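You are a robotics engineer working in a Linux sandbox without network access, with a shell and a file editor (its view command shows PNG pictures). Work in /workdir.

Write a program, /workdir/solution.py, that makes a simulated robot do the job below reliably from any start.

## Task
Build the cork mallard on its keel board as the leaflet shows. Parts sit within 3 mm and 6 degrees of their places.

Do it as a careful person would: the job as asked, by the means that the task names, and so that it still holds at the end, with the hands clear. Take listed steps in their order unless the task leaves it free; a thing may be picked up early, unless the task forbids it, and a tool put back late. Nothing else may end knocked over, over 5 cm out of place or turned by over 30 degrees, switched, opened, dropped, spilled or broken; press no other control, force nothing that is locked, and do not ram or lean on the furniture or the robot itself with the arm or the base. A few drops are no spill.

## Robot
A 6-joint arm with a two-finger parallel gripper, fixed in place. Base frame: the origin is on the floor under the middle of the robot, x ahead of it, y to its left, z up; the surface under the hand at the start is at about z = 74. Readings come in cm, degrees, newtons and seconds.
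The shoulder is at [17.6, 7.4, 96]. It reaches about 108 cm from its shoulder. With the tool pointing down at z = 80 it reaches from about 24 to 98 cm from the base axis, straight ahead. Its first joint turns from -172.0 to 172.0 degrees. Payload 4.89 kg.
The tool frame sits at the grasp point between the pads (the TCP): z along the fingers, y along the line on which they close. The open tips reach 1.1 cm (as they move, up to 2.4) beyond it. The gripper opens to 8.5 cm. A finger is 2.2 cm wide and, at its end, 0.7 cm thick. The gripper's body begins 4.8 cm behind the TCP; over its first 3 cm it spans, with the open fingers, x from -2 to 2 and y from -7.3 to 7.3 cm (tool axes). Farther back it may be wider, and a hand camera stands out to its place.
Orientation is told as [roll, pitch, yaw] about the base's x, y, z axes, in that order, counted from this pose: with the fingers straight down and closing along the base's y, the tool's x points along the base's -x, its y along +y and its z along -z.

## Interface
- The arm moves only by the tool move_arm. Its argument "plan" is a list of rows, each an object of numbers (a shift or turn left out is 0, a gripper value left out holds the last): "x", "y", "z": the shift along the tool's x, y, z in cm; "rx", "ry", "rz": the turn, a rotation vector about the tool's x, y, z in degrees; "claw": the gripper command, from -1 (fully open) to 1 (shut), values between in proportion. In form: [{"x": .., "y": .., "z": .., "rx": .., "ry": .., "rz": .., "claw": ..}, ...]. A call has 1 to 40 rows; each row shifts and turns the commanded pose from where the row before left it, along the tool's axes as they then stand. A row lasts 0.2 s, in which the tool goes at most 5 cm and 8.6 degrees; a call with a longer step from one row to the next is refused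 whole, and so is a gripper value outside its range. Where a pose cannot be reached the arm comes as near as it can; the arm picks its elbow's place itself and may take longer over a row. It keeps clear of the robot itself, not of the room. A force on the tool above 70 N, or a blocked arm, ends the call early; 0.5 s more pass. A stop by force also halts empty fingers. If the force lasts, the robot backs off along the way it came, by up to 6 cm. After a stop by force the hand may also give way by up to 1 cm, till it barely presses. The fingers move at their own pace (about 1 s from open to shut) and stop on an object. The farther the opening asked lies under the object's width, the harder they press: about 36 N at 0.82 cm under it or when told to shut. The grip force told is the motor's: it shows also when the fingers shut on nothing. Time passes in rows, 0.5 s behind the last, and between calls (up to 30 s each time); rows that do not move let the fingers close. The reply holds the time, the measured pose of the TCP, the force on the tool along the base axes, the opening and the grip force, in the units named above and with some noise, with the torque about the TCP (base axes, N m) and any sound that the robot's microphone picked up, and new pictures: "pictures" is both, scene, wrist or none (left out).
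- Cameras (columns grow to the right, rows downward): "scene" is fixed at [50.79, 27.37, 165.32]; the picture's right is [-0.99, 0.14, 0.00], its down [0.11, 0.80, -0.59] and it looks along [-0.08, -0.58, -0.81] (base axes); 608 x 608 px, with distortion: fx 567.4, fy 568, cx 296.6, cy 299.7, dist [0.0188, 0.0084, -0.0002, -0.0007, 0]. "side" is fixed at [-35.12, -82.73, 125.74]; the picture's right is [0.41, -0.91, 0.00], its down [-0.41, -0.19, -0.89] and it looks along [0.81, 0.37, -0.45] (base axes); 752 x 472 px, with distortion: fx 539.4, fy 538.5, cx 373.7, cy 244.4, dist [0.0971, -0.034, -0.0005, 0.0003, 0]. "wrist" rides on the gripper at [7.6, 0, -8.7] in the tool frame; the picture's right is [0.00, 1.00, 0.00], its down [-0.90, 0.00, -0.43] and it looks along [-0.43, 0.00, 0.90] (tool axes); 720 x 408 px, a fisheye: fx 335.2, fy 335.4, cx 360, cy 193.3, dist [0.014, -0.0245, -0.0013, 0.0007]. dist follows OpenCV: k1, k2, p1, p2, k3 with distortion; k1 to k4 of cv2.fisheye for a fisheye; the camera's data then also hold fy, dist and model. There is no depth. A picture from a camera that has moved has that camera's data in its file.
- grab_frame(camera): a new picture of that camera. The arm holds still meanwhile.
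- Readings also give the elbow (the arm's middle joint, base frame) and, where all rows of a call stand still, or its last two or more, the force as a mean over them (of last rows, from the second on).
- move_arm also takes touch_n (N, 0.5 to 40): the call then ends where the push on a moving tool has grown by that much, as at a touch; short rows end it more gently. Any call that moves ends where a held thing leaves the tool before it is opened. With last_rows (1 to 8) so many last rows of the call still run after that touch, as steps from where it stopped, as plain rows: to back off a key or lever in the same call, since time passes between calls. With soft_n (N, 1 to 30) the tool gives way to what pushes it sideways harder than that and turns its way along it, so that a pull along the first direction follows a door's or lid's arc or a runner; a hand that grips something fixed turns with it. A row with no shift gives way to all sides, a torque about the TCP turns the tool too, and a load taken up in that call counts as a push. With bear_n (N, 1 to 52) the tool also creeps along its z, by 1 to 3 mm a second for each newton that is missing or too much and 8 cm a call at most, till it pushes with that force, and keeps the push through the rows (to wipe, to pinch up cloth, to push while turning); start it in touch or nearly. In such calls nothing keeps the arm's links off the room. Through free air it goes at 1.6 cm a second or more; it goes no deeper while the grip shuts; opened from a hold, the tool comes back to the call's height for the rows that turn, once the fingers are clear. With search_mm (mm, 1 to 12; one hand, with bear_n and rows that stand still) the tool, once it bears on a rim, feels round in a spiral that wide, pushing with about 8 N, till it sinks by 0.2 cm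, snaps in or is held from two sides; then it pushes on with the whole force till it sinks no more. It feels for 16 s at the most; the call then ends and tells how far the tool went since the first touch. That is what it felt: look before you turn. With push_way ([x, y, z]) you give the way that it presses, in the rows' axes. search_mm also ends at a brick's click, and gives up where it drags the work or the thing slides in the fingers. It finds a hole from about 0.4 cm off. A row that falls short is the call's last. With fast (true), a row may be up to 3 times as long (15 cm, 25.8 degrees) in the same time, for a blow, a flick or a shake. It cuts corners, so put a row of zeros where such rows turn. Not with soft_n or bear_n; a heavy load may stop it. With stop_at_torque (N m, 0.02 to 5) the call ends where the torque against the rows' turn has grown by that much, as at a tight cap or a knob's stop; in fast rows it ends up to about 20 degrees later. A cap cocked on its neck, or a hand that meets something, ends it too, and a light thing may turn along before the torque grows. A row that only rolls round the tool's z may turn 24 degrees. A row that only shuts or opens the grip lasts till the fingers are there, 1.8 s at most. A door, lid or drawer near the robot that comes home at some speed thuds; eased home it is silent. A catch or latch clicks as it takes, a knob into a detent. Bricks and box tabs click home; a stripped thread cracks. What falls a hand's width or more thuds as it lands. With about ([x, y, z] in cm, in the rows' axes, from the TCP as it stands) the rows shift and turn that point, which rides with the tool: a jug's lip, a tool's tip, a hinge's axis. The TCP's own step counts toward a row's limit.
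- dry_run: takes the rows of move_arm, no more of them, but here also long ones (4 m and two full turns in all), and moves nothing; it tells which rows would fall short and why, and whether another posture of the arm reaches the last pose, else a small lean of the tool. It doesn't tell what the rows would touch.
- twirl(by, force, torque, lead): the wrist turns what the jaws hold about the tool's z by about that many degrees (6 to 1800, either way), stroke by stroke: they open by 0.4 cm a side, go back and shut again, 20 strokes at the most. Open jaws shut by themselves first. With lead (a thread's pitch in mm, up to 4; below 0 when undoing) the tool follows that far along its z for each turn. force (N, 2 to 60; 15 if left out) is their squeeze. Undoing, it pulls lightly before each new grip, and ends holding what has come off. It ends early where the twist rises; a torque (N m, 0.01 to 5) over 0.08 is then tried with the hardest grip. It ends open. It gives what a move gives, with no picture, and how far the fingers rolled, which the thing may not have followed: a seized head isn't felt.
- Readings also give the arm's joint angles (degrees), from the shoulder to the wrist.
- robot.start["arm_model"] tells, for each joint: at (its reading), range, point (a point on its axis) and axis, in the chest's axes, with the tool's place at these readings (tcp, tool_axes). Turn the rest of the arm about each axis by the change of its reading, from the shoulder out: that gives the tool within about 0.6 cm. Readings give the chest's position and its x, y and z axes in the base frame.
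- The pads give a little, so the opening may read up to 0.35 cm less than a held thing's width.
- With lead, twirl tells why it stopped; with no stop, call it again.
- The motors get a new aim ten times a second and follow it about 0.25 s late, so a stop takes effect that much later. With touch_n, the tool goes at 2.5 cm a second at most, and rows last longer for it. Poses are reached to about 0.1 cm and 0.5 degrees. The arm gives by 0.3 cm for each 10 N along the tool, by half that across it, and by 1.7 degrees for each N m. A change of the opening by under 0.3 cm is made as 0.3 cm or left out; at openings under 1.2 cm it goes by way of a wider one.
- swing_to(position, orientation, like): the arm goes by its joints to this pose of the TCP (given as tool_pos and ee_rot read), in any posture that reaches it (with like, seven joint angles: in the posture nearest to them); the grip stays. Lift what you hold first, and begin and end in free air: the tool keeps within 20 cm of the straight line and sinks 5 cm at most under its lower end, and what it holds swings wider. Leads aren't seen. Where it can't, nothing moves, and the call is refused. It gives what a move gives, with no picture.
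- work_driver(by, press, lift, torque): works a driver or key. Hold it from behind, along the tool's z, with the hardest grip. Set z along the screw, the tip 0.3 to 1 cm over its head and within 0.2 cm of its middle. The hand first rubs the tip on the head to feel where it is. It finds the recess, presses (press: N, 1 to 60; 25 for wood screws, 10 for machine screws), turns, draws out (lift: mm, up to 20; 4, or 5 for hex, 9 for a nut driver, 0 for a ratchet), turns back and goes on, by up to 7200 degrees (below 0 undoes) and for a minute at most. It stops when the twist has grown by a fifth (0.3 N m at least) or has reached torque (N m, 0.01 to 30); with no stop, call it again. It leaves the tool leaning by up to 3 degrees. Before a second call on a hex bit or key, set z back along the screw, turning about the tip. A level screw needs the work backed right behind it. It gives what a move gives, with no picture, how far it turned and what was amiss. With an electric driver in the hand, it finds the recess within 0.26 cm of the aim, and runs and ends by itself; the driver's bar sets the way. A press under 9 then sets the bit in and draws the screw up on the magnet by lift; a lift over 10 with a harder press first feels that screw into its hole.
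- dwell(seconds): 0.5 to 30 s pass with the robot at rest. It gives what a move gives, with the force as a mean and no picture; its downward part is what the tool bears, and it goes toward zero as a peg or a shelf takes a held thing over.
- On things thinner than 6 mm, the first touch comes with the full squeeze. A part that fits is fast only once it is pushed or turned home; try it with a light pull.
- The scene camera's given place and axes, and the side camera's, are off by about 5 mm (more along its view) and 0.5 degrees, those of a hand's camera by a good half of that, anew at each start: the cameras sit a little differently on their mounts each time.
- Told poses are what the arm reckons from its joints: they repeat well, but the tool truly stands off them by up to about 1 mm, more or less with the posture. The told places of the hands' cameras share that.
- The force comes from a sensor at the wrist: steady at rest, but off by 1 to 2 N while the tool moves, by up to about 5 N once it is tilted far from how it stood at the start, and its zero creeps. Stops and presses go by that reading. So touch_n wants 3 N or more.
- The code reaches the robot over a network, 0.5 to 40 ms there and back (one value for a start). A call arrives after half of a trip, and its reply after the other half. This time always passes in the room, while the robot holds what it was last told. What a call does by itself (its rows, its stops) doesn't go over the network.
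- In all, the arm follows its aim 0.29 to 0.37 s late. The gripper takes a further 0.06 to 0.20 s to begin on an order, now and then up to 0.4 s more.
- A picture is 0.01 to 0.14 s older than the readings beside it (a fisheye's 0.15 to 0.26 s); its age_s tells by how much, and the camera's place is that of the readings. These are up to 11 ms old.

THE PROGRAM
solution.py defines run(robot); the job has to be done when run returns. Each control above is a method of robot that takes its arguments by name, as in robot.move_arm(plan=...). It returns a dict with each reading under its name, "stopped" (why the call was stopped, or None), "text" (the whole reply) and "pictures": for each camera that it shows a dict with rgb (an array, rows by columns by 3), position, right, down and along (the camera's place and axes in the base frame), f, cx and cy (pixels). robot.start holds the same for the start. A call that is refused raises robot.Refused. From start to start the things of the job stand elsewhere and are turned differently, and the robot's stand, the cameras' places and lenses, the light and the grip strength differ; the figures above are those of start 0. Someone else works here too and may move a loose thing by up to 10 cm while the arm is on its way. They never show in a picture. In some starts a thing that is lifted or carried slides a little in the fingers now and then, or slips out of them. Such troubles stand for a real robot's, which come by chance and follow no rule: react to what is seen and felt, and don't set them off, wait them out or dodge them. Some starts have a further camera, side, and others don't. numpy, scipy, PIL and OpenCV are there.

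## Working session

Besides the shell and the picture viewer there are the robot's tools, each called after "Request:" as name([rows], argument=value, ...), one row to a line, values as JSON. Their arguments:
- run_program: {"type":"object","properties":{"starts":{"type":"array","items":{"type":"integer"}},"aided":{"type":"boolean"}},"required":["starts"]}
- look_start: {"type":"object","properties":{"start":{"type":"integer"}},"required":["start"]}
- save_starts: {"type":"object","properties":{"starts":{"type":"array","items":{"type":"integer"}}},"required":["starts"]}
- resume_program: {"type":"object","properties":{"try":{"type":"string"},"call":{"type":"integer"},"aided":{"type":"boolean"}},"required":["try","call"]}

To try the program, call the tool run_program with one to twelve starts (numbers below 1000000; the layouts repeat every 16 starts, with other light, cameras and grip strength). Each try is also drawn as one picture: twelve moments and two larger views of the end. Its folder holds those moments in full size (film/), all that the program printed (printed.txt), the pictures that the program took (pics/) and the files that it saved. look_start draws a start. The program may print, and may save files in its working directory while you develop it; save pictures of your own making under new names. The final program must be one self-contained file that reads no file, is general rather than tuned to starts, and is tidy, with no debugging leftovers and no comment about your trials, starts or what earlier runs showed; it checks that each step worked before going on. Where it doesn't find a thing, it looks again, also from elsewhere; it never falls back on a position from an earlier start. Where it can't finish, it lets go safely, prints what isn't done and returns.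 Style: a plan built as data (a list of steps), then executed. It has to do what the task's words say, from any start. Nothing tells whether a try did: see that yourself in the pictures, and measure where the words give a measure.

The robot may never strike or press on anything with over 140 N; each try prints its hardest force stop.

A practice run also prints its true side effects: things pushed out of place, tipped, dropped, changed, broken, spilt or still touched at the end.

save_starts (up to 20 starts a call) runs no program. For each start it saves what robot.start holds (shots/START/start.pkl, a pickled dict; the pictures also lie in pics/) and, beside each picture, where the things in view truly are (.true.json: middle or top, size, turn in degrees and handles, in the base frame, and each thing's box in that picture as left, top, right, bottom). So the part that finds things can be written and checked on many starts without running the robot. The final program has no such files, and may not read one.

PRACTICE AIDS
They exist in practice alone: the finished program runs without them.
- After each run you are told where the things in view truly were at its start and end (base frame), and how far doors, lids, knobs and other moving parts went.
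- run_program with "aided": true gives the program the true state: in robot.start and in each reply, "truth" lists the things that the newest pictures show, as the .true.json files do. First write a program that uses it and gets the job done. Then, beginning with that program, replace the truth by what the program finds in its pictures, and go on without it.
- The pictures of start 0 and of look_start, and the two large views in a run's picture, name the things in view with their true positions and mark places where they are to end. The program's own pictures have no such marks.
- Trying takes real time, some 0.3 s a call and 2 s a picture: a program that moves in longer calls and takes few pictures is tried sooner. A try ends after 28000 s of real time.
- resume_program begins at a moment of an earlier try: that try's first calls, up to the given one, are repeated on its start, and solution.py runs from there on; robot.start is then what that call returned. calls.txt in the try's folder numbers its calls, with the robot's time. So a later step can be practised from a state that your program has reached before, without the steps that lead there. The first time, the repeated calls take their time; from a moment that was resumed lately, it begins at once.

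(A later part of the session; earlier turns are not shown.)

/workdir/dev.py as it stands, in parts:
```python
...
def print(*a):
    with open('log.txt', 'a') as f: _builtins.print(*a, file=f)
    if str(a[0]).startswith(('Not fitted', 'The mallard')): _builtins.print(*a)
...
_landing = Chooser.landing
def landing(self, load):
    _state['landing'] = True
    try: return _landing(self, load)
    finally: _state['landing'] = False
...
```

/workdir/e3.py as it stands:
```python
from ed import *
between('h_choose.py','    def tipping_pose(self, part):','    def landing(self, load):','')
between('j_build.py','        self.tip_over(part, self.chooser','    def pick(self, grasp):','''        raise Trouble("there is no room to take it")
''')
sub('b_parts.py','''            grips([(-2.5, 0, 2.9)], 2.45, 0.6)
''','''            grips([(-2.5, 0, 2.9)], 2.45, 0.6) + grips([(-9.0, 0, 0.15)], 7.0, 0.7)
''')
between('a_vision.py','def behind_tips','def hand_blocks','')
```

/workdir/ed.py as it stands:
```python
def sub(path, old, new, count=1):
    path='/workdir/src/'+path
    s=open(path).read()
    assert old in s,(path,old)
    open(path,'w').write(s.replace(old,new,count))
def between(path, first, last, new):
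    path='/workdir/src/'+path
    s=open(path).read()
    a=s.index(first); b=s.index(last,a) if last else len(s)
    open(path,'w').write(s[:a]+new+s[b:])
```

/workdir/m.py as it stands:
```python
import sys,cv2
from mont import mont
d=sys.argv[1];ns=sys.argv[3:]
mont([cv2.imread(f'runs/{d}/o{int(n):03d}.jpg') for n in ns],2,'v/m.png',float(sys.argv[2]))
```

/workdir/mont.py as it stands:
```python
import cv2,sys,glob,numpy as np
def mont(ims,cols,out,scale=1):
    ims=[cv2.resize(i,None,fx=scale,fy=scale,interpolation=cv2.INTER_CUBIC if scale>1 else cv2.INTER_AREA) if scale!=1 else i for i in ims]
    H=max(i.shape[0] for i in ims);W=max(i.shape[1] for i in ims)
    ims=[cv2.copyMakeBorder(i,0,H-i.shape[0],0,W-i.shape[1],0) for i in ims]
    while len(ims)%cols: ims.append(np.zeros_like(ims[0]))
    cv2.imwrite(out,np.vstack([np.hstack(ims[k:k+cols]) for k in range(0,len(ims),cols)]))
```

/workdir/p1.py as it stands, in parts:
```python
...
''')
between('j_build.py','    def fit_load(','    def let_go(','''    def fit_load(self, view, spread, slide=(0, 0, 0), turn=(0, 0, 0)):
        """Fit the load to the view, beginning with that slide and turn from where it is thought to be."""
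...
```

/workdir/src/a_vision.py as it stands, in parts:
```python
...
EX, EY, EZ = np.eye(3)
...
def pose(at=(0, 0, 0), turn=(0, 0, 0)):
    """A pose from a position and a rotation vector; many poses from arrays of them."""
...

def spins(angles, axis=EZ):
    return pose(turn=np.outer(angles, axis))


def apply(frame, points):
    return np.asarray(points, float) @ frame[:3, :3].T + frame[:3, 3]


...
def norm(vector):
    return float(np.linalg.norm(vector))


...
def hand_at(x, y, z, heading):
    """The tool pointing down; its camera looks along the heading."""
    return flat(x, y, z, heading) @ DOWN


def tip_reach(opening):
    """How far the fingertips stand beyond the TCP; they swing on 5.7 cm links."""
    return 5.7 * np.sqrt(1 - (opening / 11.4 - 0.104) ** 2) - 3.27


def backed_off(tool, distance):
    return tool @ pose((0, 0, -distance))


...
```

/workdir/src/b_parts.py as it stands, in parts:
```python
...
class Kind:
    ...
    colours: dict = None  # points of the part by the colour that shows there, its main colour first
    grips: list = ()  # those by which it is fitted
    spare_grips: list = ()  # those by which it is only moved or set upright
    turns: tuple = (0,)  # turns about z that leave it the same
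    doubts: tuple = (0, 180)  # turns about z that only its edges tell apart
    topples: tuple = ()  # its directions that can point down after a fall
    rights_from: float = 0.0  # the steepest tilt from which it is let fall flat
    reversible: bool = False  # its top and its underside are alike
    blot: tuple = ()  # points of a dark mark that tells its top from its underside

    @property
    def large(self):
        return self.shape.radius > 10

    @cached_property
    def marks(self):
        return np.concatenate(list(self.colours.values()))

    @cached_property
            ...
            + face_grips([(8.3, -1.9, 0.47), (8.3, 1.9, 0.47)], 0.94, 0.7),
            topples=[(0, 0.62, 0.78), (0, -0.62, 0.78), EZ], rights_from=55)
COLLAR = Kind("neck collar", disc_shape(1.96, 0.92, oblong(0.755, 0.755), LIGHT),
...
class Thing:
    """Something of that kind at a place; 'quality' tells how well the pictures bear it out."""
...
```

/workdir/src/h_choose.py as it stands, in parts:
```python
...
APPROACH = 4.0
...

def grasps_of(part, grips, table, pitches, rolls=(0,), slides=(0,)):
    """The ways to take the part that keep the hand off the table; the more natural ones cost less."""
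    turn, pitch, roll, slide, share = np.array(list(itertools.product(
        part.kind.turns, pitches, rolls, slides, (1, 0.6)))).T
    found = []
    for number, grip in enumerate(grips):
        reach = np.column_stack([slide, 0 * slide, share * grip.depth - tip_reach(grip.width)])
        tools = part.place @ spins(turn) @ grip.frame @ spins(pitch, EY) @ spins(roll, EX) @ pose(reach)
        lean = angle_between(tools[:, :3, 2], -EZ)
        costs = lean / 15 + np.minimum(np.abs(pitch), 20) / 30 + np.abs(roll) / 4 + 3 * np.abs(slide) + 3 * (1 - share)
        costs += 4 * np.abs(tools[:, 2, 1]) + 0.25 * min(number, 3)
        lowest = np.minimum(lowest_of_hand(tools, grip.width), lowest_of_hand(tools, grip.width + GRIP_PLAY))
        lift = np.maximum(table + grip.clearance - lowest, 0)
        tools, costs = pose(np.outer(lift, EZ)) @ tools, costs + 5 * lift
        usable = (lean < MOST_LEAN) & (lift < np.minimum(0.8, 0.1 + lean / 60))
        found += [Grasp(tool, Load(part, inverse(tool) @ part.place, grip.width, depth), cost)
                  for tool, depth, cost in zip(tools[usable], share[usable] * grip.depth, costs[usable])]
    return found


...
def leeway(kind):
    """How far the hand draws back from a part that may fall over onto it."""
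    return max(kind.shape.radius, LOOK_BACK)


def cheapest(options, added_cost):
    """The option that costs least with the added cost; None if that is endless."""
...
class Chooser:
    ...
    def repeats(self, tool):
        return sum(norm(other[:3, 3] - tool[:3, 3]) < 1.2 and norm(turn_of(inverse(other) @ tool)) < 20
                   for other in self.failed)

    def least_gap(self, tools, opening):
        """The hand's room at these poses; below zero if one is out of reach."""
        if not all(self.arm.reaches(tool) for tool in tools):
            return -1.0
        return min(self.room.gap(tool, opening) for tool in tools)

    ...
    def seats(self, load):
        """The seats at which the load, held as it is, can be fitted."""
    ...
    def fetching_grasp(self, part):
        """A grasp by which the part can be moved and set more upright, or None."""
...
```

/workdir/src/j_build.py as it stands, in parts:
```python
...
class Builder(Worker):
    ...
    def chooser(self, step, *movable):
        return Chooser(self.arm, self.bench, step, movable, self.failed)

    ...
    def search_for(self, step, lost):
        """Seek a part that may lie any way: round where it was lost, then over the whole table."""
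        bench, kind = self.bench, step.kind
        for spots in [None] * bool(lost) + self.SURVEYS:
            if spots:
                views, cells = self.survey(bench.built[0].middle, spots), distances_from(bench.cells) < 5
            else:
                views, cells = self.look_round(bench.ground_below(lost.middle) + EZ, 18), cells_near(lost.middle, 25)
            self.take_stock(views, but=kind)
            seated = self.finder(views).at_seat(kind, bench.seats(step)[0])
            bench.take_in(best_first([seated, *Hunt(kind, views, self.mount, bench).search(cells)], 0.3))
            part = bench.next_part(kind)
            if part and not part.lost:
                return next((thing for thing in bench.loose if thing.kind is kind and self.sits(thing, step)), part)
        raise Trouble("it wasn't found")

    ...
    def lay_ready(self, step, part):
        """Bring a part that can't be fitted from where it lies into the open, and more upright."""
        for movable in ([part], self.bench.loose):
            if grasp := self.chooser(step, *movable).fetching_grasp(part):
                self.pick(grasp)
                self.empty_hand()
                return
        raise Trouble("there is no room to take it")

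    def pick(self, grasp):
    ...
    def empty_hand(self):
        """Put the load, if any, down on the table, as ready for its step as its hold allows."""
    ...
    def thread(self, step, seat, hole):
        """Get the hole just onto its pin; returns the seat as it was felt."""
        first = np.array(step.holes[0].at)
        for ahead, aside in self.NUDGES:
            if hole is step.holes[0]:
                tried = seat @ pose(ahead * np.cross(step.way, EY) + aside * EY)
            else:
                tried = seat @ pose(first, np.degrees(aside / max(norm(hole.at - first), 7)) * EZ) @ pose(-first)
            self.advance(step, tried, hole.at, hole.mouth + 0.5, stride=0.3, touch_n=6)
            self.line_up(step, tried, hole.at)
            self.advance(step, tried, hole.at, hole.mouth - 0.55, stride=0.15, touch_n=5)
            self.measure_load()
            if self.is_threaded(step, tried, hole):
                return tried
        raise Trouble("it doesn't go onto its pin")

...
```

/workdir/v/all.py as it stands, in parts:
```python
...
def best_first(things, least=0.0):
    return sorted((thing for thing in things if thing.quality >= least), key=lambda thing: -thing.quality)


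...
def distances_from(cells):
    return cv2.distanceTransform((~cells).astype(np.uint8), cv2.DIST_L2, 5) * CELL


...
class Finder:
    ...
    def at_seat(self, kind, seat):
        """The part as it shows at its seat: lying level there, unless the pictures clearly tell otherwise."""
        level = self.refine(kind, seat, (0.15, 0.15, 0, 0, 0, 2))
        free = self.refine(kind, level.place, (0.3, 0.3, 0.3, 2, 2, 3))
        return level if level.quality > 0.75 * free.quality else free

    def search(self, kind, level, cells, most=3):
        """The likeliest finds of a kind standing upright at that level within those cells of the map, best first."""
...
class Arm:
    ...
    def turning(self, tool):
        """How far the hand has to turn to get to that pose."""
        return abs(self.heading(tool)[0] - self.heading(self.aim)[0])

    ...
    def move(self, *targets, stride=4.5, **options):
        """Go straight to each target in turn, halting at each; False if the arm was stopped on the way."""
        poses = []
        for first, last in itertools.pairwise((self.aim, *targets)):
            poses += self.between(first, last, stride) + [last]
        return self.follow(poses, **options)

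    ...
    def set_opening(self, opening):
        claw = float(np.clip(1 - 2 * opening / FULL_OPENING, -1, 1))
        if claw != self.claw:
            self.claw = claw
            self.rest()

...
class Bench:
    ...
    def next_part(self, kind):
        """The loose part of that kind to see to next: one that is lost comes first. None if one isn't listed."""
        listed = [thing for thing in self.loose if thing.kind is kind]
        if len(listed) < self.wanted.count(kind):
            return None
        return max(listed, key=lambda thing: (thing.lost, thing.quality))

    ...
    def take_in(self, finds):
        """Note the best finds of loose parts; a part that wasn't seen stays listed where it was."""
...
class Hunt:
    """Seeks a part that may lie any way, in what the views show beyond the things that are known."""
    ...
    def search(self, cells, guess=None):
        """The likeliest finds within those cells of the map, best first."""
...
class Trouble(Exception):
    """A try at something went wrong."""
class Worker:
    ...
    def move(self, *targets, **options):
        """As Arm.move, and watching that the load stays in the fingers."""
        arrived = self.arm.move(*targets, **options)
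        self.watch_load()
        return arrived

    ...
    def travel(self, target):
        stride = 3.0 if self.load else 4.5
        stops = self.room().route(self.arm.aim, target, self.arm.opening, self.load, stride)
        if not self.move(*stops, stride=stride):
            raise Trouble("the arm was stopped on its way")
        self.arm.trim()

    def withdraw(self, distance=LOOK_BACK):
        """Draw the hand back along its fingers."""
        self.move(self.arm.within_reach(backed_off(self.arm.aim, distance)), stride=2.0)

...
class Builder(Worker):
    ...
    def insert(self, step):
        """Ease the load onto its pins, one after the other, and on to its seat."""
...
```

```bash
cd /workdir && grep -v "^      m" runs/019_start60/log.txt | grep -n "bill\|HUNT[456]" | cut -c1-220; echo; grep -v "^      m" runs/019_start61/log.txt | sed -n 14,34p | cut -c1-200; python m.py 019_start60 0.5 100 101 102 103
```

```text
16:      stock bill views=8 0.5s ['q0.72 [ 97.06 -34.45  74.79] yaw8 tilt0', 'q0.02 [ 15.97 -46.25  74.79] yaw-56 tilt0', 'q0.01 [ 15.52 -45.63  74.79] yaw131 tilt0'] 
132:      stock bill views=3 0.3s ['q0.38 [96.87  5.61 74.79] yaw37 tilt0', 'q0.30 [97.29  6.27 74.79] yaw-74 tilt0', 'q0.09 [99.3  10.58 74.79] yaw177 tilt0'] 
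144:      stock bill views=3 0.0s [] 
159:== bill cpu 43
161:    search bill views=1 0.0s [] 
162:    refine bill q0.03 colour0.10 mid[-73.93  -9.48 -13.85] [-71.5   -9.52 -13.85] [  0.    0.  178.4] o98
163:    refine bill q0.00 colour0.00 mid[0. 0. 0.] [-0.  0.  0.] [0. 0. 0.] o99
164:    refine bill q0.00 colour0.00 mid[0. 0. 0.] [-0.  0.  0.] [0. 0. 0.] o100
165:    HUNT4 bill 2.6s low17.3 ['q0.05 [87.28  2.55 93.88] yaw144 tilt80', 'q0.04 [87.78  2.56 93.31] yaw131 tilt94'] o101
166:    refine bill q0.01 colour0.05 mid[ 0.   -0.06  0.  ] [ 0.   -0.06  0.  ] [0.  0.  0.1] o104
167:    refine bill q0.02 colour0.05 mid[-0.12 -0.2  -0.01] [-0.13 -0.19 -0.01] [-0.1  0.1 -0.5] o105
168:    HUNT5 bill 1.9s low0.4 ['q0.71 [ 96.64 -34.21  75.32] yaw4 tilt5', 'q0.64 [ 96.63 -34.03  75.12] yaw13 tilt53'] o106
169:    HUNT6 bill 2.4s low0.0 ['q0.88 [ 96.95 -34.66  74.82] yaw7 tilt1', 'q0.58 [ 96.84 -34.67  74.36] yaw8 tilt161'] o109
175:    refine bill q0.81 colour0.82 mid[-0.02  0.04  0.  ] [-0.02  0.04  0.  ] [0.  0.  0.3] o116
176:    refine bill q0.82 colour0.82 mid[-0.03  0.04 -0.02] [-0.03  0.03 -0.02] [-0.2 -0.   0.4] o117
177:bill: in its place

      stock neck collar views=8 1.5s ['q0.76 [ 58.11 -29.73  74.49] yaw47 tilt0', 'q0.29 [ 41.11 -42.37  74.49] yaw22 tilt0', 'q0.28 [ 41.16 -37.2   74.49] yaw-69 tilt0'] 
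      stock mallard head views=8 0.4s ['q0.76 [ 53.54 -84.59  77.01] yaw147 tilt0'] 
      stock bill views=8 0.3s ['q0.82 [ 71.46 -50.15  74.88] yaw77 tilt0'] 
    fitting_grasp 0.1s cost0.00 lean0 [ 53.04 -38.91  76.6 ] grip [-0.   -0.    2.57] [  0.  -0. 150.]
    fitting_grasp 0.1s cost0.00 lean0 [ 53.04 -38.91  76.6 ] grip [-0.   -0.    2.57] [  0.  -0. 150.]
    fitting_grasp 0.0s cost0.00 lean0 [ 41.28 -37.81  76.53] grip [-4.9  0.   2.5] [  0.  -0. 180.]
    fitting_grasp 0.1s cost0.00 lean0 [ 58.11 -29.73  76.49] grip [ 0.   -0.    2.46] [ 0. -0.  0.]
    fitting_grasp 0.0s cost1.60 lean16 [ 53.03 -84.26  78.85] grip [ 1.29 -0.    4.82] [ 25.1  -0.  178.2]
    fitting_grasp 0.4s cost2.73 lean16 [ 71.42 -50.3   76.77] grip [ 1.06 -0.    2.86] [-25.1   0.  178.2]
== ballast weight cpu 12
    fitting_grasp 0.2s cost0.00 lean0 [ 53.04 -38.91  76.6 ] grip [-0.   -0.    2.57] [  0.  -0. 150.]
    search ballast weight views=1 0.0s ['q0.85 [ 53.06 -38.87  74.72] yaw45 tilt0'] [3]
    refine ballast weight q0.84 colour0.87 mid[-9.    6.24 -4.2 ] [-9.    6.24 -4.2 ] [ 0.   0.  11.8] o4
    fitting_grasp 0.3s cost0.00 lean0 [ 53.06 -38.87  76.6 ] grip [0.   0.   2.57] [ -0.  -0. -90.]
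ballast weight: the fingers didn't close on it
== ballast weight cpu 13
      stock tan cork ring views=3 0.5s ['q0.49 [ 23.9  -58.35  74.93] yaw42 tilt0', 'q0.48 [ 34.8  -78.61  74.93] yaw-48 tilt0'] 
      stock dark cork ring views=3 0.6s ['q0.08 [ 75.59 -23.67  74.91] yaw176 tilt0', 'q0.06 [ 59.42 -20.89  74.91] yaw-6 tilt0', 'q0.05 [ 73.   -27.82  74.91] yaw132 tilt0'] 
      stock notched cork ring views=3 0.7s ['q0.89 [ 34.68 -78.76  74.91] yaw-48 tilt0', 'q0.39 [ 24.39 -58.91  74.91] yaw48 tilt0', 'q0.21 [ 22.65 -67.74  74.91] yaw143 tilt0'] 
      stock tail board views=3 0.5s ['q0.80 [ 41.3  -39.61  75.53] yaw-91 tilt0', 'q0.26 [  6.3  -85.1   75.53] yaw160 tilt0', 'q0.22 [  3.04 -84.75  75.53] yaw-140 tilt0'] 
      stock cork back views=3 0.4s ['q0.79 [ 72.19 -18.65  75.78] yaw40 tilt0', 'q0.13 [ 68.86 -22.31  75.78] yaw50 tilt0', 'q0.12 [ 26.1  -37.62  75.78] yaw25 tilt0'] 
```

View /workdir/v/m.png

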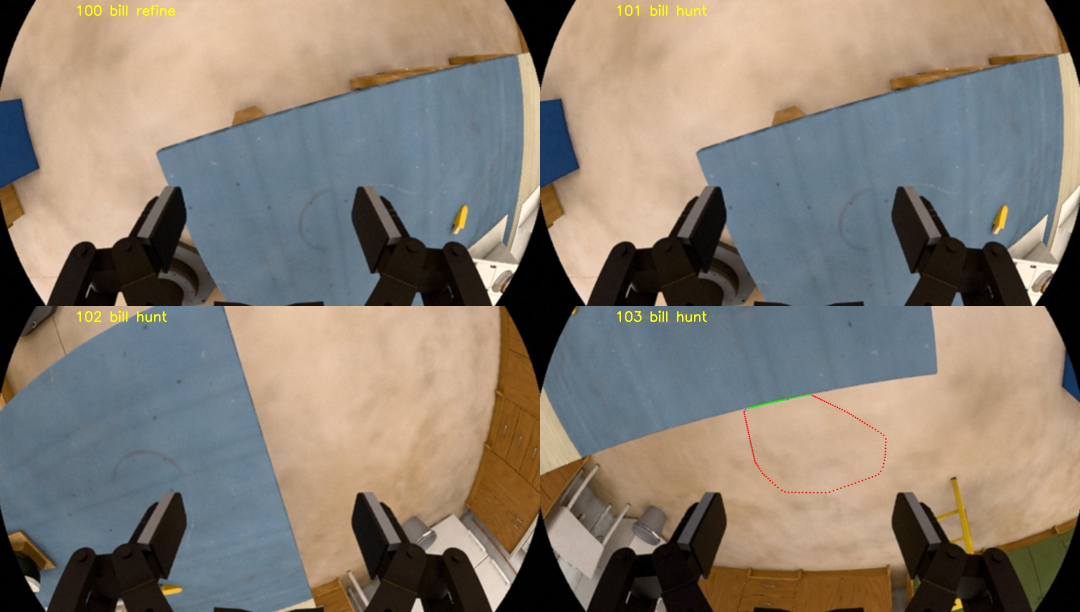

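```bash
cd /workdir && cat > /tmp/e.py <<'EOF'
import sys; sys.path.insert(0,'/workdir')
from ed import *
between('i_work.py','        """Note the parts that stand upright on the table in these views."""','    def get_bearings','''        """Note the parts that stand upright on the table in these views; a doubtful find ousts no listed part."""
        bench, finder = self.bench, self.finder(views)
        cells = distances_from(bench.cells) < 8
        least = {kind: 0.55 if bench.next_part(kind) else 0.35 for kind in bench.wanted if kind is not but}
        bench.take_in([thing for kind in least
                       for thing in best_first(finder.search(kind, bench.top, cells), least[kind])])

''')
EOF
python /tmp/e.py; cat mkshim.py; cat shim.py | cut -c1-200; cat runs/013_start7/calls.txt | head -3; grep -n "DROP cork back" -A12 runs/012_start7/log.txt | cut -c1-180; grep -n "cork back" runs/012_start7/log.txt | head -20 | cut -c1-160
```

```text
"""mkshim.py RUN freeNN: writes shim.py, which restores the bench as it was at that hunt; prints the call to resume at."""
import sys,pickle,base64,re,zlib
run,n=sys.argv[1],int(sys.argv[2]); start=int(run.split('start')[1])
d=pickle.load(open(f'runs/{run}/free{n:02d}.pkl','rb'))
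st=pickle.load(open(f'shots/{start}/start.pkl','rb'))
state={k:d[k] for k in ('mount','top','table','standing','loose')}
state['start']={k:st[k] for k in ('arm_model','chest position')}
blob=base64.b64encode(zlib.compress(pickle.dumps(state))).decode()
open('shim.py','w').write(f'''
import base64 as _b, zlib as _z
_S = _pickle.loads(_z.decompress(_b.b64decode("{blob}")))
def _bearings(self):
    kinds = {{k.name: k for k in (KEEL, CRADLE, STAND, *[s.kind for s in PLAN])}}
    b = self.bench; b.top = _S['top']; self.mount = _S['mount']
    b.cells = np.unpackbits(_S['table'])[:MAP.shape[0] * MAP.shape[1]].reshape(MAP.shape[:2]) > 0
    st = [Thing(kinds[n], p, 1.0) for n, p in _S['standing']]
    b.leaflet = [t for t in st if t.kind is STAND]; b.built = [t for t in st if t.kind is not STAND]
    b.loose = [Thing(kinds[n], p, q) for n, p, q in _S['loose']]
Worker.get_bearings = _bearings
_run2 = run
def run(robot):
    for k, v in _S['start'].items(): robot.start.setdefault(k, v)
    _run2(robot)
''')
t=0
for l in open(f'runs/{run}/log.txt'):
    m=re.match(r' +m *\d+ t(\d+)',l)
    if m: t=int(m[1])
    if l.startswith(f'    HUNT{n} '): break
print([l.strip() for l in open(f'runs/{run}/calls.txt') if t<float(l.split()[1])<t+3])

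import base64 as _b, zlib as _z
_S = _pickle.loads(_z.decompress(_b.b64decode("eJztnH1w0+YdxxMS4yRATLge6x8d9rFS0rSErOzIVsZJwzQqcZryWsoIo4qtxL4oVrDlI+nL7HEESKaV9tB2g260tBylG23ag1spW+9RM8bakbFmXQd33YZDqY8ttxBG6bqt4OntUR4RePRwo7d/9PuDk
def _bearings(self):
    kinds = {k.name: k for k in (KEEL, CRADLE, STAND, *[s.kind for s in PLAN])}
    b = self.bench; b.top = _S['top']; self.mount = _S['mount']
    b.cells = np.unpackbits(_S['table'])[:MAP.shape[0] * MAP.shape[1]].reshape(MAP.shape[:2]) > 0
    st = [Thing(kinds[n], p, 1.0) for n, p in _S['standing']]
    b.leaflet = [t for t in st if t.kind is STAND]; b.built = [t for t in st if t.kind is not STAND]
    for t in b.built[2:]: b.wanted.remove(t.kind)
    b.loose = [Thing(kinds[n], p, q) for n, p, q in _S['loose']]
Worker.get_bearings = _bearings
_run2 = run
def run(robot):
    for k, v in _S['start'].items(): robot.start.setdefault(k, v)
    _run2(robot)
1 0.1 s grab_frame
2 1.4 s move_arm
3 4.7 s move_arm
362:DROP cork back row 10/19 at [ 60.94 -31.93  91.22] keel-frame [-14.33  -8.29  13.05]
363-      m  2 t580 [59.48, -37.37, 94.21] [-0.1, -0.1, 46.2] d[0.02 0.02 0.01] [ 0. -0. -0.] F[ 0.87 -0.16  0.24] w3.47   
364-      m  2 t582 [59.48, -37.37, 94.21] [-0.1, -0.1, 46.2] d[0.02 0.02 0.01] [ 0. -0. -0.] F[ 0.88 -0.18  0.2 ] w0.0   
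365-cork back: it slipped from the fingers
366-== cork back cpu 83
367-      m  3 t583 [59.5, -37.27, 101.25] [0.2, 0.1, 60.2] d[-0.03  0.02 -0.  ] [0.  0.2 0.2] F[ 0.7 -0.2  0.7] w0.0   
368-      m  2 t586 [59.51, -37.27, 101.26] [-0.1, 0.0, 60.1] d[-0.02  0.02  0.01] [-0.  -0.1  0.1] F[ 0.73 -0.68  0.64] w8.47   
369-      m 12 t590 [59.52, -37.27, 101.28] [-0.1, 0.0, -29.7] d[-0.01  0.02  0.03] [-0.1  0.   0.3] F[-0.2  0.1  1.8] w8.47   
370-      m 12 t594 [59.51, -37.25, 101.28] [-0.2, 0.0, -120.0] d[-0.02  0.04  0.03] [0.1 0.2 0. ] F[ 1.1 -0.7  1.2] w8.47   
371-      stock neck collar views=3 0.5s ['q0.15 [ 52.52 -16.49  74.43] yaw-129 tilt0', 'q0.11 [97.16 -3.34 74.43] yaw-0 tilt0', 'q0.03 [97.61  5.76 74.43] yaw-45 tilt0'] 
372-      stock mallard head views=3 0.3s ['q0.76 [ 55.86 -68.11  76.95] yaw114 tilt0', 'q0.75 [ 55.86 -68.11  76.95] yaw113 tilt0'] 
373-      stock bill views=3 0.3s ['q0.74 [ 78.16 -42.79  74.82] yaw-21 tilt0', 'q0.19 [76.01 13.   74.82] yaw53 tilt0', 'q0.13 [88.59  9.04 74.82] yaw65 tilt0'] 
374-    refine cork back q0.34 colour0.23 mid[-0.    0.11  0.  ] [-0.    0.11  0.  ] [ 0.   0.  -0.1] o104
26:      stock cork back views=8 1.3s ['q0.79 [ 63.01 -23.93  75.72] yaw-132 tilt0', 'q0.43 [ -0.85 -83.07  75.72] yaw150 tilt0', 'q0.19 [102.14 -37.64  75.72] 
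55:      stock cork back views=3 0.5s ['q0.84 [ 63.01 -23.91  75.72] yaw-132 tilt0', 'q0.49 [ 89.31 -28.63  75.72] yaw-39 tilt0', 'q0.15 [ 67.28 -20.51  75.72] 
87:      stock cork back views=3 0.4s ['q0.42 [ 61.03 -22.61  75.72] yaw-113 tilt0', 'q0.21 [ 93.14 -30.31  75.72] yaw111 tilt0', 'q0.21 [ 65.24 -17.79  75.72] 
141:      stock cork back views=3 0.4s ['q0.84 [ 62.98 -23.92  75.72] yaw-132 tilt0', 'q0.65 [ 89.75 -28.44  75.72] yaw-50 tilt0', 'q0.18 [ 67.79 -20.13  75.72]
204:      stock cork back views=3 0.5s ['q0.76 [ 62.98 -23.93  75.72] yaw-132 tilt0', 'q0.21 [ 46.61 -58.92  75.72] yaw-143 tilt0', 'q0.17 [ 67.52 -20.2   75.72
258:      stock cork back views=3 0.1s ['q0.81 [ 63.02 -23.92  75.72] yaw-132 tilt0'] 
319:      stock cork back views=3 0.5s ['q0.65 [ 63.06 -23.89  75.72] yaw-132 tilt0', 'q0.22 [ 66.87 -20.72  75.72] yaw32 tilt0', 'q0.07 [ 62.87 -15.52  75.72] 
351:== cork back cpu 83
354:    search cork back views=1 0.2s ['q0.17 [ 62.91 -24.5   75.72] yaw-132 tilt0', 'q0.06 [ 66.2  -19.49  75.72] yaw43 tilt0'] [101]
355:    refine cork back q0.83 colour0.79 mid[-21.81 -12.41  -9.37] [-21.81 -12.42  -9.37] [0.  0.  2.6] o102
362:DROP cork back row 10/19 at [ 60.94 -31.93  91.22] keel-frame [-14.33  -8.29  13.05]
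365:cork back: it slipped from the fingers
366:== cork back cpu 83
374:    refine cork back q0.34 colour0.23 mid[-0.    0.11  0.  ] [-0.    0.11  0.  ] [ 0.   0.  -0.1] o104
375:    refine cork back q0.35 colour0.23 mid[-0.02  0.09  0.04] [-0.02  0.09  0.04] [ 0.2 -0.1 -0.2] o105
376:    HUNT11 cork back 2.0s low-0.1 ['q0.91 [ 57.21 -31.07  75.63] yaw-151 tilt178', 'q0.76 [ 57.14 -31.14  79.13] yaw-151 tilt2'] o106
380:    HUNT12 cork back 2.2s low-0.1 ['q0.87 [ 57.25 -31.04  75.65] yaw-151 tilt178', 'q0.51 [ 57.28 -31.01  78.58] yaw-151 tilt1'] o109
384:cork back: there is no room to take it
385:== cork back cpu 91
389:    HUNT13 cork back 2.8s low-0.1 ['q0.89 [ 57.26 -31.04  75.67] yaw-151 tilt178', 'q0.52 [ 57.27 -31.02  78.7 ] yaw-151 tilt1'] o112
```

```bash
cd /workdir && cat > t16.py <<'EOF'
import glob,re,collections,numpy as np
S=collections.defaultdict(list)
for f in sorted(glob.glob('runs/01[2-9]_*/log.txt')+glob.glob('runs/02*/log.txt')):
    L=[l for l in open(f) if not l.startswith('      m')]
    for i,l in enumerate(L[:-2]):
        m=re.match(r'    refine (.*?) q([\d.]+) colour([\d.]+)',l); n=re.match(r'    refine (.*?) q([\d.]+) colour([\d.]+)',L[i+1])
        if m and n and m[1]==n[1] and not L[i+2].startswith('    refine'):
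            q=float(m[2]) if float(m[2])>.75*float(n[2]) else float(n[2])
            if L[i+2].startswith('    HUNT'):
                key='hunt-seated' if any('in its place' in x for x in L[i+3:i+4]) else 'hunt-empty'
            else: key='placed' if 'in its place' in L[i+2] else 'other'
            S[m[1],key].append((q,float(m[3]),f.split('/')[1],i))
for k in sorted(S):
    v=sorted(S[k]); q=[x[0] for x in v]
    print(k,len(v),'low',[(a,b) for a,b,*_ in v[:3]] if k[1]!='hunt-empty' else '', 'med',np.median(q),'high',[x[:3] for x in v[-3:]] if k[1]!='placed' else '')
EOF
python t16.py
```

```text
('ballast weight', 'hunt-empty') 14 low  med 0.0 high [(0.0, 0.0, '019_start61'), (0.08, 0.24, '012_start8'), (0.11, 0.25, '012_start10')]
('ballast weight', 'hunt-seated') 2 low [(0.75, 0.94), (0.82, 0.94)] med 0.7849999999999999 high [(0.75, 0.94, '012_start4'), (0.82, 0.94, '012_start7')]
('ballast weight', 'placed') 78 low [(0.73, 0.85), (0.74, 0.85), (0.75, 0.85)] med 0.79 high 
('bill', 'hunt-empty') 28 low  med 0.0 high [(0.03, 0.06, '012_start4'), (0.03, 0.07, '012_start4'), (0.71, 0.92, '017_start14')]
('bill', 'hunt-seated') 1 low [(0.8, 0.92)] med 0.8 high [(0.8, 0.92, '017_start11')]
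('bill', 'placed') 38 low [(0.67, 0.78), (0.69, 0.8), (0.7, 0.77)] med 0.735 high 
('cork back', 'hunt-empty') 36 low  med 0.315 high [(0.39, 0.37, '014_start7'), (0.39, 0.4, '014_start7'), (0.42, 0.49, '014_start7')]
('cork back', 'hunt-seated') 1 low [(0.65, 0.82)] med 0.65 high [(0.65, 0.82, '012_start10')]
('cork back', 'placed') 38 low [(0.51, 0.54), (0.51, 0.6), (0.52, 0.6)] med 0.6 high 
('dark cork ring', 'hunt-empty') 8 low  med 0.095 high [(0.12, 0.03, '017_start32'), (0.16, 0.36, '012_start7'), (0.62, 0.79, '012_start4')]
('dark cork ring', 'placed') 39 low [(0.47, 0.44), (0.48, 0.44), (0.49, 0.44)] med 0.56 high 
('mallard head', 'hunt-empty') 9 low  med 0.0 high [(0.0, 0.0, '018_start54'), (0.0, 0.0, '019_start60'), (0.0, 0.0, '019_start60')]
('mallard head', 'placed') 39 low [(0.58, 0.9), (0.66, 0.9), (0.67, 0.9)] med 0.74 high 
('neck collar', 'hunt-empty') 4 low  med 0.0 high [(0.0, 0.0, '012_start10'), (0.0, 0.0, '012_start4'), (0.0, 0.0, '017_start35')]
('neck collar', 'placed') 39 low [(0.77, 0.8), (0.79, 0.79), (0.8, 0.77)] med 0.83 high 
('notched cork ring', 'hunt-empty') 12 low  med 0.135 high [(0.18, 0.11, '019_start55'), (0.2, 0.1, '018_start44'), (0.21, 0.46, '012_start10')]
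('notched cork ring', 'hunt-seated') 1 low [(0.7, 0.75)] med 0.7 high [(0.7, 0.75, '012_start8')]
('notched cork ring', 'placed') 39 low [(0.58, 0.58), (0.59, 0.47), (0.59, 0.47)] med 0.64 high 
('tail board', 'hunt-empty') 32 low  med 0.0 high [(0.84, 0.84, '012_start8'), (0.85, 0.83, '012_start8'), (0.86, 0.83, '012_start8')]
('tail board', 'placed') 49 low [(0.51, 0.38), (0.52, 0.38), (0.52, 0.38)] med 0.55 high 
('tan cork ring', 'hunt-empty') 5 low  med 0.13 high [(0.13, 0.16, '018_start54'), (0.16, 0.25, '012_start4'), (0.17, 0.55, '012_start7')]
('tan cork ring', 'hunt-seated') 1 low [(0.85, 0.89)] med 0.85 high [(0.85, 0.89, '012_start10')]
('tan cork ring', 'placed') 39 low [(0.61, 0.48), (0.62, 0.45), (0.63, 0.45)] med 0.68 high 
```

```bash
cd /workdir && cat > /tmp/e.py <<'EOF'
import sys; sys.path.insert(0,'/workdir')
from ed import *
sub('a_vision.py','''def spins(angles''','''def turn_about(point, turn):
    return pose(point, turn) @ pose(-np.asarray(point))


def spins(angles''')
sub('j_build.py','''seat @ pose(first, np.degrees(aside / max(norm(hole.at - first), 7)) * EZ) @ pose(-first)''','''seat @ turn_about(first, np.degrees(aside / max(norm(hole.at - first), 7)) * EZ)''')
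sub('b_parts.py','''    blot: tuple = ()  # points of a dark mark that tells its top from its underside
''','''    blot: tuple = ()  # points of a dark mark that tells its top from its underside
    levers: list = ()  # where a finger tips it off its ridge when it is upside down, each with the move that it makes
''')
sub('b_parts.py','''            topples=[(0, 0.62, 0.78), (0, -0.62, 0.78), EZ], rights_from=55)''','''            topples=[(0, 0.62, 0.78), (0, -0.62, 0.78), EZ], rights_from=55,
            levers=[((-1, side * 3.9, 0), turn_about((0, side * 1.1, 3.5), side * 38 * EX)) for side in (-1, 1)])''')
sub('h_choose.py','''def grasps_of(''','''class Push(NamedTuple):
    """The first and the last pose of a push with the shut fingers."""
    first: np.ndarray
    last: np.ndarray
    cost: float


def grasps_of(''')
sub('h_choose.py','''    def landing(self, load):''','''    def tipping_push(self, part):
        """A push after which a part that lies upside down on its ridge can be fetched, or None."""
        pushes = []
        for lever, change in part.kind.levers if part.tilt > 165 else ():
            if grasp := self.fetching_grasp(Thing(part.kind, part.place @ change)):
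                ends = [apply(place, lever) + tip_reach(0) * EZ for place in (part.place, part.place @ change)]
                pushes += [Push(*[hand_at(*end, heading) for end in ends], grasp.cost) for heading in range(0, 360, 45)]
        return cheapest(pushes, lambda push: self.arm.turning(push.first) / 1800 + 2 * self.repeats(push.first)
                        if self.least_gap(push[:2], 0) > 0.3 else np.inf)

    def landing(self, load):''')
sub('j_build.py','''            if grasp := self.chooser(step, *movable).fetching_grasp(part):
                self.pick(grasp)
                self.empty_hand()
                return
        raise Trouble("there is no room to take it")
''','''            chooser = self.chooser(step, *movable)
            if grasp := chooser.fetching_grasp(part):
                self.pick(grasp)
                self.empty_hand()
                return
            if push := chooser.tipping_push(part):
                self.tip_over(part, push)
                return
        raise Trouble("there is no room to take it")

    def tip_over(self, part, push):
        self.arm.set_opening(0)
        self.failed.append(push.first)
        self.travel(backed_off(push.first, APPROACH))
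        part.quality = 0.0
        self.move(push.first, push.last, stride=0.3, touch_n=4)
        self.withdraw(leeway(part.kind))
''')
sub('j_build.py','''            seated = self.finder(views).at_seat(kind, bench.seats(step)[0])
            bench.take_in(best_first([seated, *Hunt(kind, views, self.mount, bench).search(cells)], 0.3))
''','''            seated = best_first([self.finder(views).at_seat(kind, bench.seats(step)[0])], 0.5)
            bench.take_in(seated + best_first(Hunt(kind, views, self.mount, bench).search(cells), 0.3))
''')
EOF
python /tmp/e.py && ./mk.sh && python unused.py && python mkshim.py 012_start7 11 && ./mk.sh dev.py shim.py
```

```text
2138 solution.py
long []
['272 595.0 s move_arm']
2292 solution.py
```

Request:
resume_program(try="012_start7", call=272)

```text
start 7: the program ran to its end; ended at 1107 s after 228 calls; force stops 0; side effects: none; picture: runs/020_start7/film.png
truly, at the start (base frame, cm): ballast weight middle [61.7, -56.1, 74.7], turned 93.0 degrees; ballast weight middle [28.0, -45.2, 74.7], turned 35.0 degrees; tan cork ring middle [24.6, -61.6, 74.9], turned -134.0 degrees; dark cork ring middle [89.8, -30.5, 74.9], turned -47.0 degrees; notched cork ring middle [35.4, -70.5, 74.9], turned -131.0 degrees; tail board middle [39.8, -40.2, 75.5], turned 43.0 degrees; cork back middle [63.1, -23.9, 75.8], turned -133.0 degrees; neck collar middle [49.7, -36.6, 74.4], turned -164.0 degrees; mallard head middle [55.6, -68.2, 76.9], turned 114.0 degrees; bill middle [78.1, -42.8, 74.9], turned -21.0 degrees
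truly, at the end (base frame, cm): ballast weight middle [55.0, -49.7, 78.9], turned 16.0 degrees; ballast weight middle [58.5, -46.1, 78.9], turned 161.0 degrees; tan cork ring middle [56.6, -48.0, 79.1], turned -135.0 degrees; dark cork ring middle [56.6, -48.1, 80.8], turned -134.0 degrees; notched cork ring middle [56.6, -48.1, 82.5], turned -134.0 degrees; tail board middle [64.5, -40.0, 83.9], turned -133.0 degrees; cork back middle [56.7, -48.0, 85.2], turned -135.0 degrees; neck collar middle [51.1, -53.5, 84.7], turned 135.0 degrees; mallard head middle [50.8, -54.1, 88.1], turned -134.0 degrees; bill middle [47.9, -56.9, 88.6], turned -134.0 degrees; keel board middle [56.6, -48.0, 80.9], turned -135.0 degrees; leaflet middle [78.3, -70.4, 87.3], turned -140.0 degrees
The mallard is built.
```

```bash
cd /workdir && grep -v "^      m" runs/020_start7/log.txt | grep -v "stock\|refine" | cut -c1-200 | head -70
```

```text
    fitting_grasp 0.1s cost0.00 lean0 [ 49.76 -36.66  76.43] grip [0.   0.   2.46] [ 0. -0. -0.]
    fitting_grasp 0.0s cost0.00 lean0 [ 55.73 -67.82  78.83] grip [ 1.   -0.    4.86] [  0.  -0. 180.]
    fitting_grasp 0.0s cost0.00 lean0 [ 78.52 -42.93  76.56] grip [ 1.6  -0.    2.71] [  0.  -0. 180.]
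== cork back cpu 1
    HUNT1 cork back 2.1s low-0.2 ['q0.92 [ 57.2  -31.04  75.63] yaw-151 tilt177', 'q0.77 [ 57.14 -31.12  79.12] yaw-151 tilt2'] o3
    HUNT2 cork back 2.2s low-0.1 ['q0.91 [ 57.26 -31.04  75.71] yaw-151 tilt178', 'q0.73 [ 57.14 -31.09  79.2 ] yaw-151 tilt2'] o6
    fitting_grasp 0.0s None 
    fetching_grasp 0.4s None 
    fetching_grasp 0.8s cost14.07 lean52 [ 49.67 -34.33  78.94] grip [8.3  3.63 0.47] [  0.  127.3 127.3]
    fetching_grasp 3.4s cost19.24 lean53 [ 49.03 -35.61  78.91] grip [ 9.48 -3.08  0.02] [98.9 41.  31.4]
cork back: it had to be laid ready first
== cork back cpu 12
    HUNT3 cork back 2.5s low-0.1 ['q0.91 [ 57.45 -31.41  75.71] yaw-152 tilt178', 'q0.75 [ 57.34 -31.47  79.2 ] yaw-152 tilt2'] o11
    HUNT4 cork back 2.6s low-0.1 ['q0.90 [ 57.45 -31.42  75.69] yaw-152 tilt178', 'q0.73 [ 57.35 -31.45  79.19] yaw-152 tilt2'] o14
    fitting_grasp 0.0s None 
    fetching_grasp 0.4s None 
    fetching_grasp 0.7s cost14.09 lean52 [ 49.83 -34.62  78.93] grip [8.3  3.63 0.47] [  0.  127.3 127.3]
    fetching_grasp 3.6s cost19.22 lean53 [ 49.18 -35.9   78.9 ] grip [ 9.48 -3.08  0.02] [98.9 41.  31.4]
cork back: it had to be laid ready first
== cork back cpu 24
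    HUNT5 cork back 2.4s low-0.1 ['q0.89 [ 57.45 -31.43  75.65] yaw-152 tilt178', 'q0.73 [ 57.32 -31.46  79.14] yaw-152 tilt2'] o19
    HUNT6 cork back 2.1s low-0.1 ['q0.90 [ 57.48 -31.41  75.68] yaw-152 tilt178', 'q0.72 [ 57.38 -31.46  79.18] yaw-152 tilt2'] o22
    fitting_grasp 0.0s None 
    fetching_grasp 0.4s None 
    fetching_grasp 0.7s cost14.07 lean52 [ 49.86 -34.61  78.93] grip [8.3  3.63 0.47] [  0.  127.3 127.3]
    fetching_grasp 3.9s cost19.24 lean53 [ 49.21 -35.89  78.9 ] grip [ 9.48 -3.08  0.02] [98.9 41.  31.4]
cork back: it had to be laid ready first
== cork back cpu 37
    HUNT7 cork back 1.9s low-0.1 ['q0.91 [ 57.09 -30.86  76.05] yaw-152 tilt141', 'q0.49 [ 56.87 -30.73  76.46] yaw24 tilt135'] o27
    HUNT8 cork back 2.1s low-0.1 ['q0.90 [ 57.1  -30.84  76.04] yaw-152 tilt141', 'q0.41 [ 57.06 -30.83  76.81] yaw25 tilt137'] o30
    fitting_grasp 0.0s None 
    fetching_grasp 5.3s cost19.18 lean53 [ 49.36 -36.35  78.94] grip [ 9.48 -3.08  0.02] [98.9 41.  31.4]
    measu s0.95/0.95 change [-0.03  0.03 -0.04] [-0.2 -0.1 -0. ] bias [0. 0. 0.] [0. 0. 0.] o33
    gauge s0.95/0.95 change [-0.03  0.03 -0.04] [-0.2 -0.1 -0. ] bias [0. 0. 0.] [0. 0. 0.] o34
    landing 0.3s cost8.55 lean49 [ 68.57 -25.99  88.45] 
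cork back: it had to be laid ready first
== cork back cpu 49
    HUNT9 cork back 2.6s low-0.1 ['q0.90 [ 69.66 -35.68  76.02] yaw109 tilt141', 'q0.50 [ 69.61 -35.77  75.77] yaw-75 tilt146'] o37
    HUNT10 cork back 1.9s low-0.1 ['q0.91 [ 69.62 -35.66  76.07] yaw109 tilt141', 'q0.47 [ 69.76 -35.43  76.52] yaw-73 tilt135'] o40
    fitting_grasp 0.0s None 
    fetching_grasp 0.8s cost13.92 lean51 [ 65.03 -28.54  79.02] grip [ 8.3  -3.63  0.47] [  -0.   127.3 -127.3]
    measu s0.68/0.68 change [0.03 0.01 0.01] [-0.4  0.3 -0.4] bias [0. 0. 0.] [0. 0. 0.] o43
    gauge s0.68/0.68 change [0.03 0.01 0.01] [-0.4  0.3 -0.4] bias [0. 0. 0.] [0. 0. 0.] o44
    landing 0.4s cost6.99 lean49 [ 66.64 -20.97  79.97] 
cork back: it had to be laid ready first
== cork back cpu 60
    HUNT11 cork back 2.0s low-0.1 ['q0.95 [ 72.11 -27.81  75.68] yaw158 tilt0', 'q0.39 [ 71.99 -27.67  73.51] yaw158 tilt171'] o47
    fitting_grasp 0.0s cost0.04 lean0 [ 72.   -27.76  78.62] grip [0.3  0.   4.69] [  0.   0. 180.]
    search cork back views=1 0.2s ['q0.17 [ 71.36 -27.86  75.72] yaw-22 tilt0', 'q0.06 [ 77.59 -29.17  75.72] yaw158 tilt0'] [50]
    fitting_grasp 0.0s cost0.00 lean0 [ 72.03 -27.78  78.67] grip [ 0.3  -0.    4.69] [  0.  -0. 180.]
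cork back: the fingers didn't close on it
== cork back cpu 65
    HUNT12 cork back 1.5s low-0.1 ['q0.95 [ 75.17 -33.85  75.7 ] yaw161 tilt0', 'q0.32 [ 74.12 -33.66  75.73] yaw160 tilt164'] o54
    fitting_grasp 0.0s cost0.04 lean0 [ 75.06 -33.8   78.64] grip [ 0.3  -0.    4.69] [  0.   0. 180.]
    search cork back views=1 0.2s ['q0.84 [ 75.15 -33.87  75.72] yaw160 tilt0', 'q0.09 [ 76.91 -38.91  75.72] yaw-67 tilt0'] [57]
    fitting_grasp 0.0s cost0.00 lean0 [ 75.06 -33.84  78.67] grip [0.3  0.   4.69] [  0.  -0. 180.]
    gauge s0.92/0.97 change [-0.01 -0.07  0.  ] [0.  0.  0.1] bias [ 0.01 -0.    0.03] [0.1 0.8 0. ] o59
    measu s0.96/0.96 change [ 0.   -0.01 -0.  ] [ 0.1  0.1 -0.2] seat [0.04 0.08 4.59] [ 0.1 -0.1  0. ] o60
    measu s0.96/0.96 change [-0.01  0.02  0.02] [-0.2  0.   0. ] seat [ 0.02 -0.05  2.77] [-0.2 -0.2 -0. ] o61
    measu s0.66/0.66 change [-0.   -0.    0.02] [ 0.1  0.2 -0.1] seat [ 0.01 -0.05  0.37] [-0.1 -0.4  0.1] o62
    measu s0.74/0.86 change [ 0.05  0.   -0.  ] [-0.1 -0.7  0.1] seat [ 0.   -0.02 -0.01] [-0.1  0.3 -0.1] o63
cork back: in its place
== neck collar cpu 72
    fitting_grasp 0.1s cost0.00 lean0 [ 49.84 -36.67  76.43] grip [ 0.   -0.    2.46] [  0.  -0. 180.]
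    search neck collar views=1 0.1s ['q0.88 [ 49.76 -36.64  74.43] yaw17 tilt0'] [66]
    fitting_grasp 0.1s cost0.00 lean0 [ 49.76 -36.64  76.43] grip [-0.    0.    2.46] [ -0.  -0. -90.]
    gauge s0.96/0.96 change [0.02 0.05 0.  ] [-0.  0. -0.] bias [ 0.   -0.01 -0.02] [-0.2  0.   0. ] o68
    measu s0.95/0.95 change [ 0.01 -0.02  0.02] [0.  0.2 0.1] seat [ 0.01 -0.02  3.83] [0.3 0.  0.3] o69
    measu s0.94/0.94 change [0.01 0.01 0.02] [ 0.  -0.1  0. ] seat [0.01 0.01 2.34] [0.2 0.  0.3] o70
    measu s0.95/0.95 change [ 0.01 -0.01 -0.  ] [0. 0. 0.] seat [0.01 0.01 2.34] [0.2 0.  0.3] o71
```

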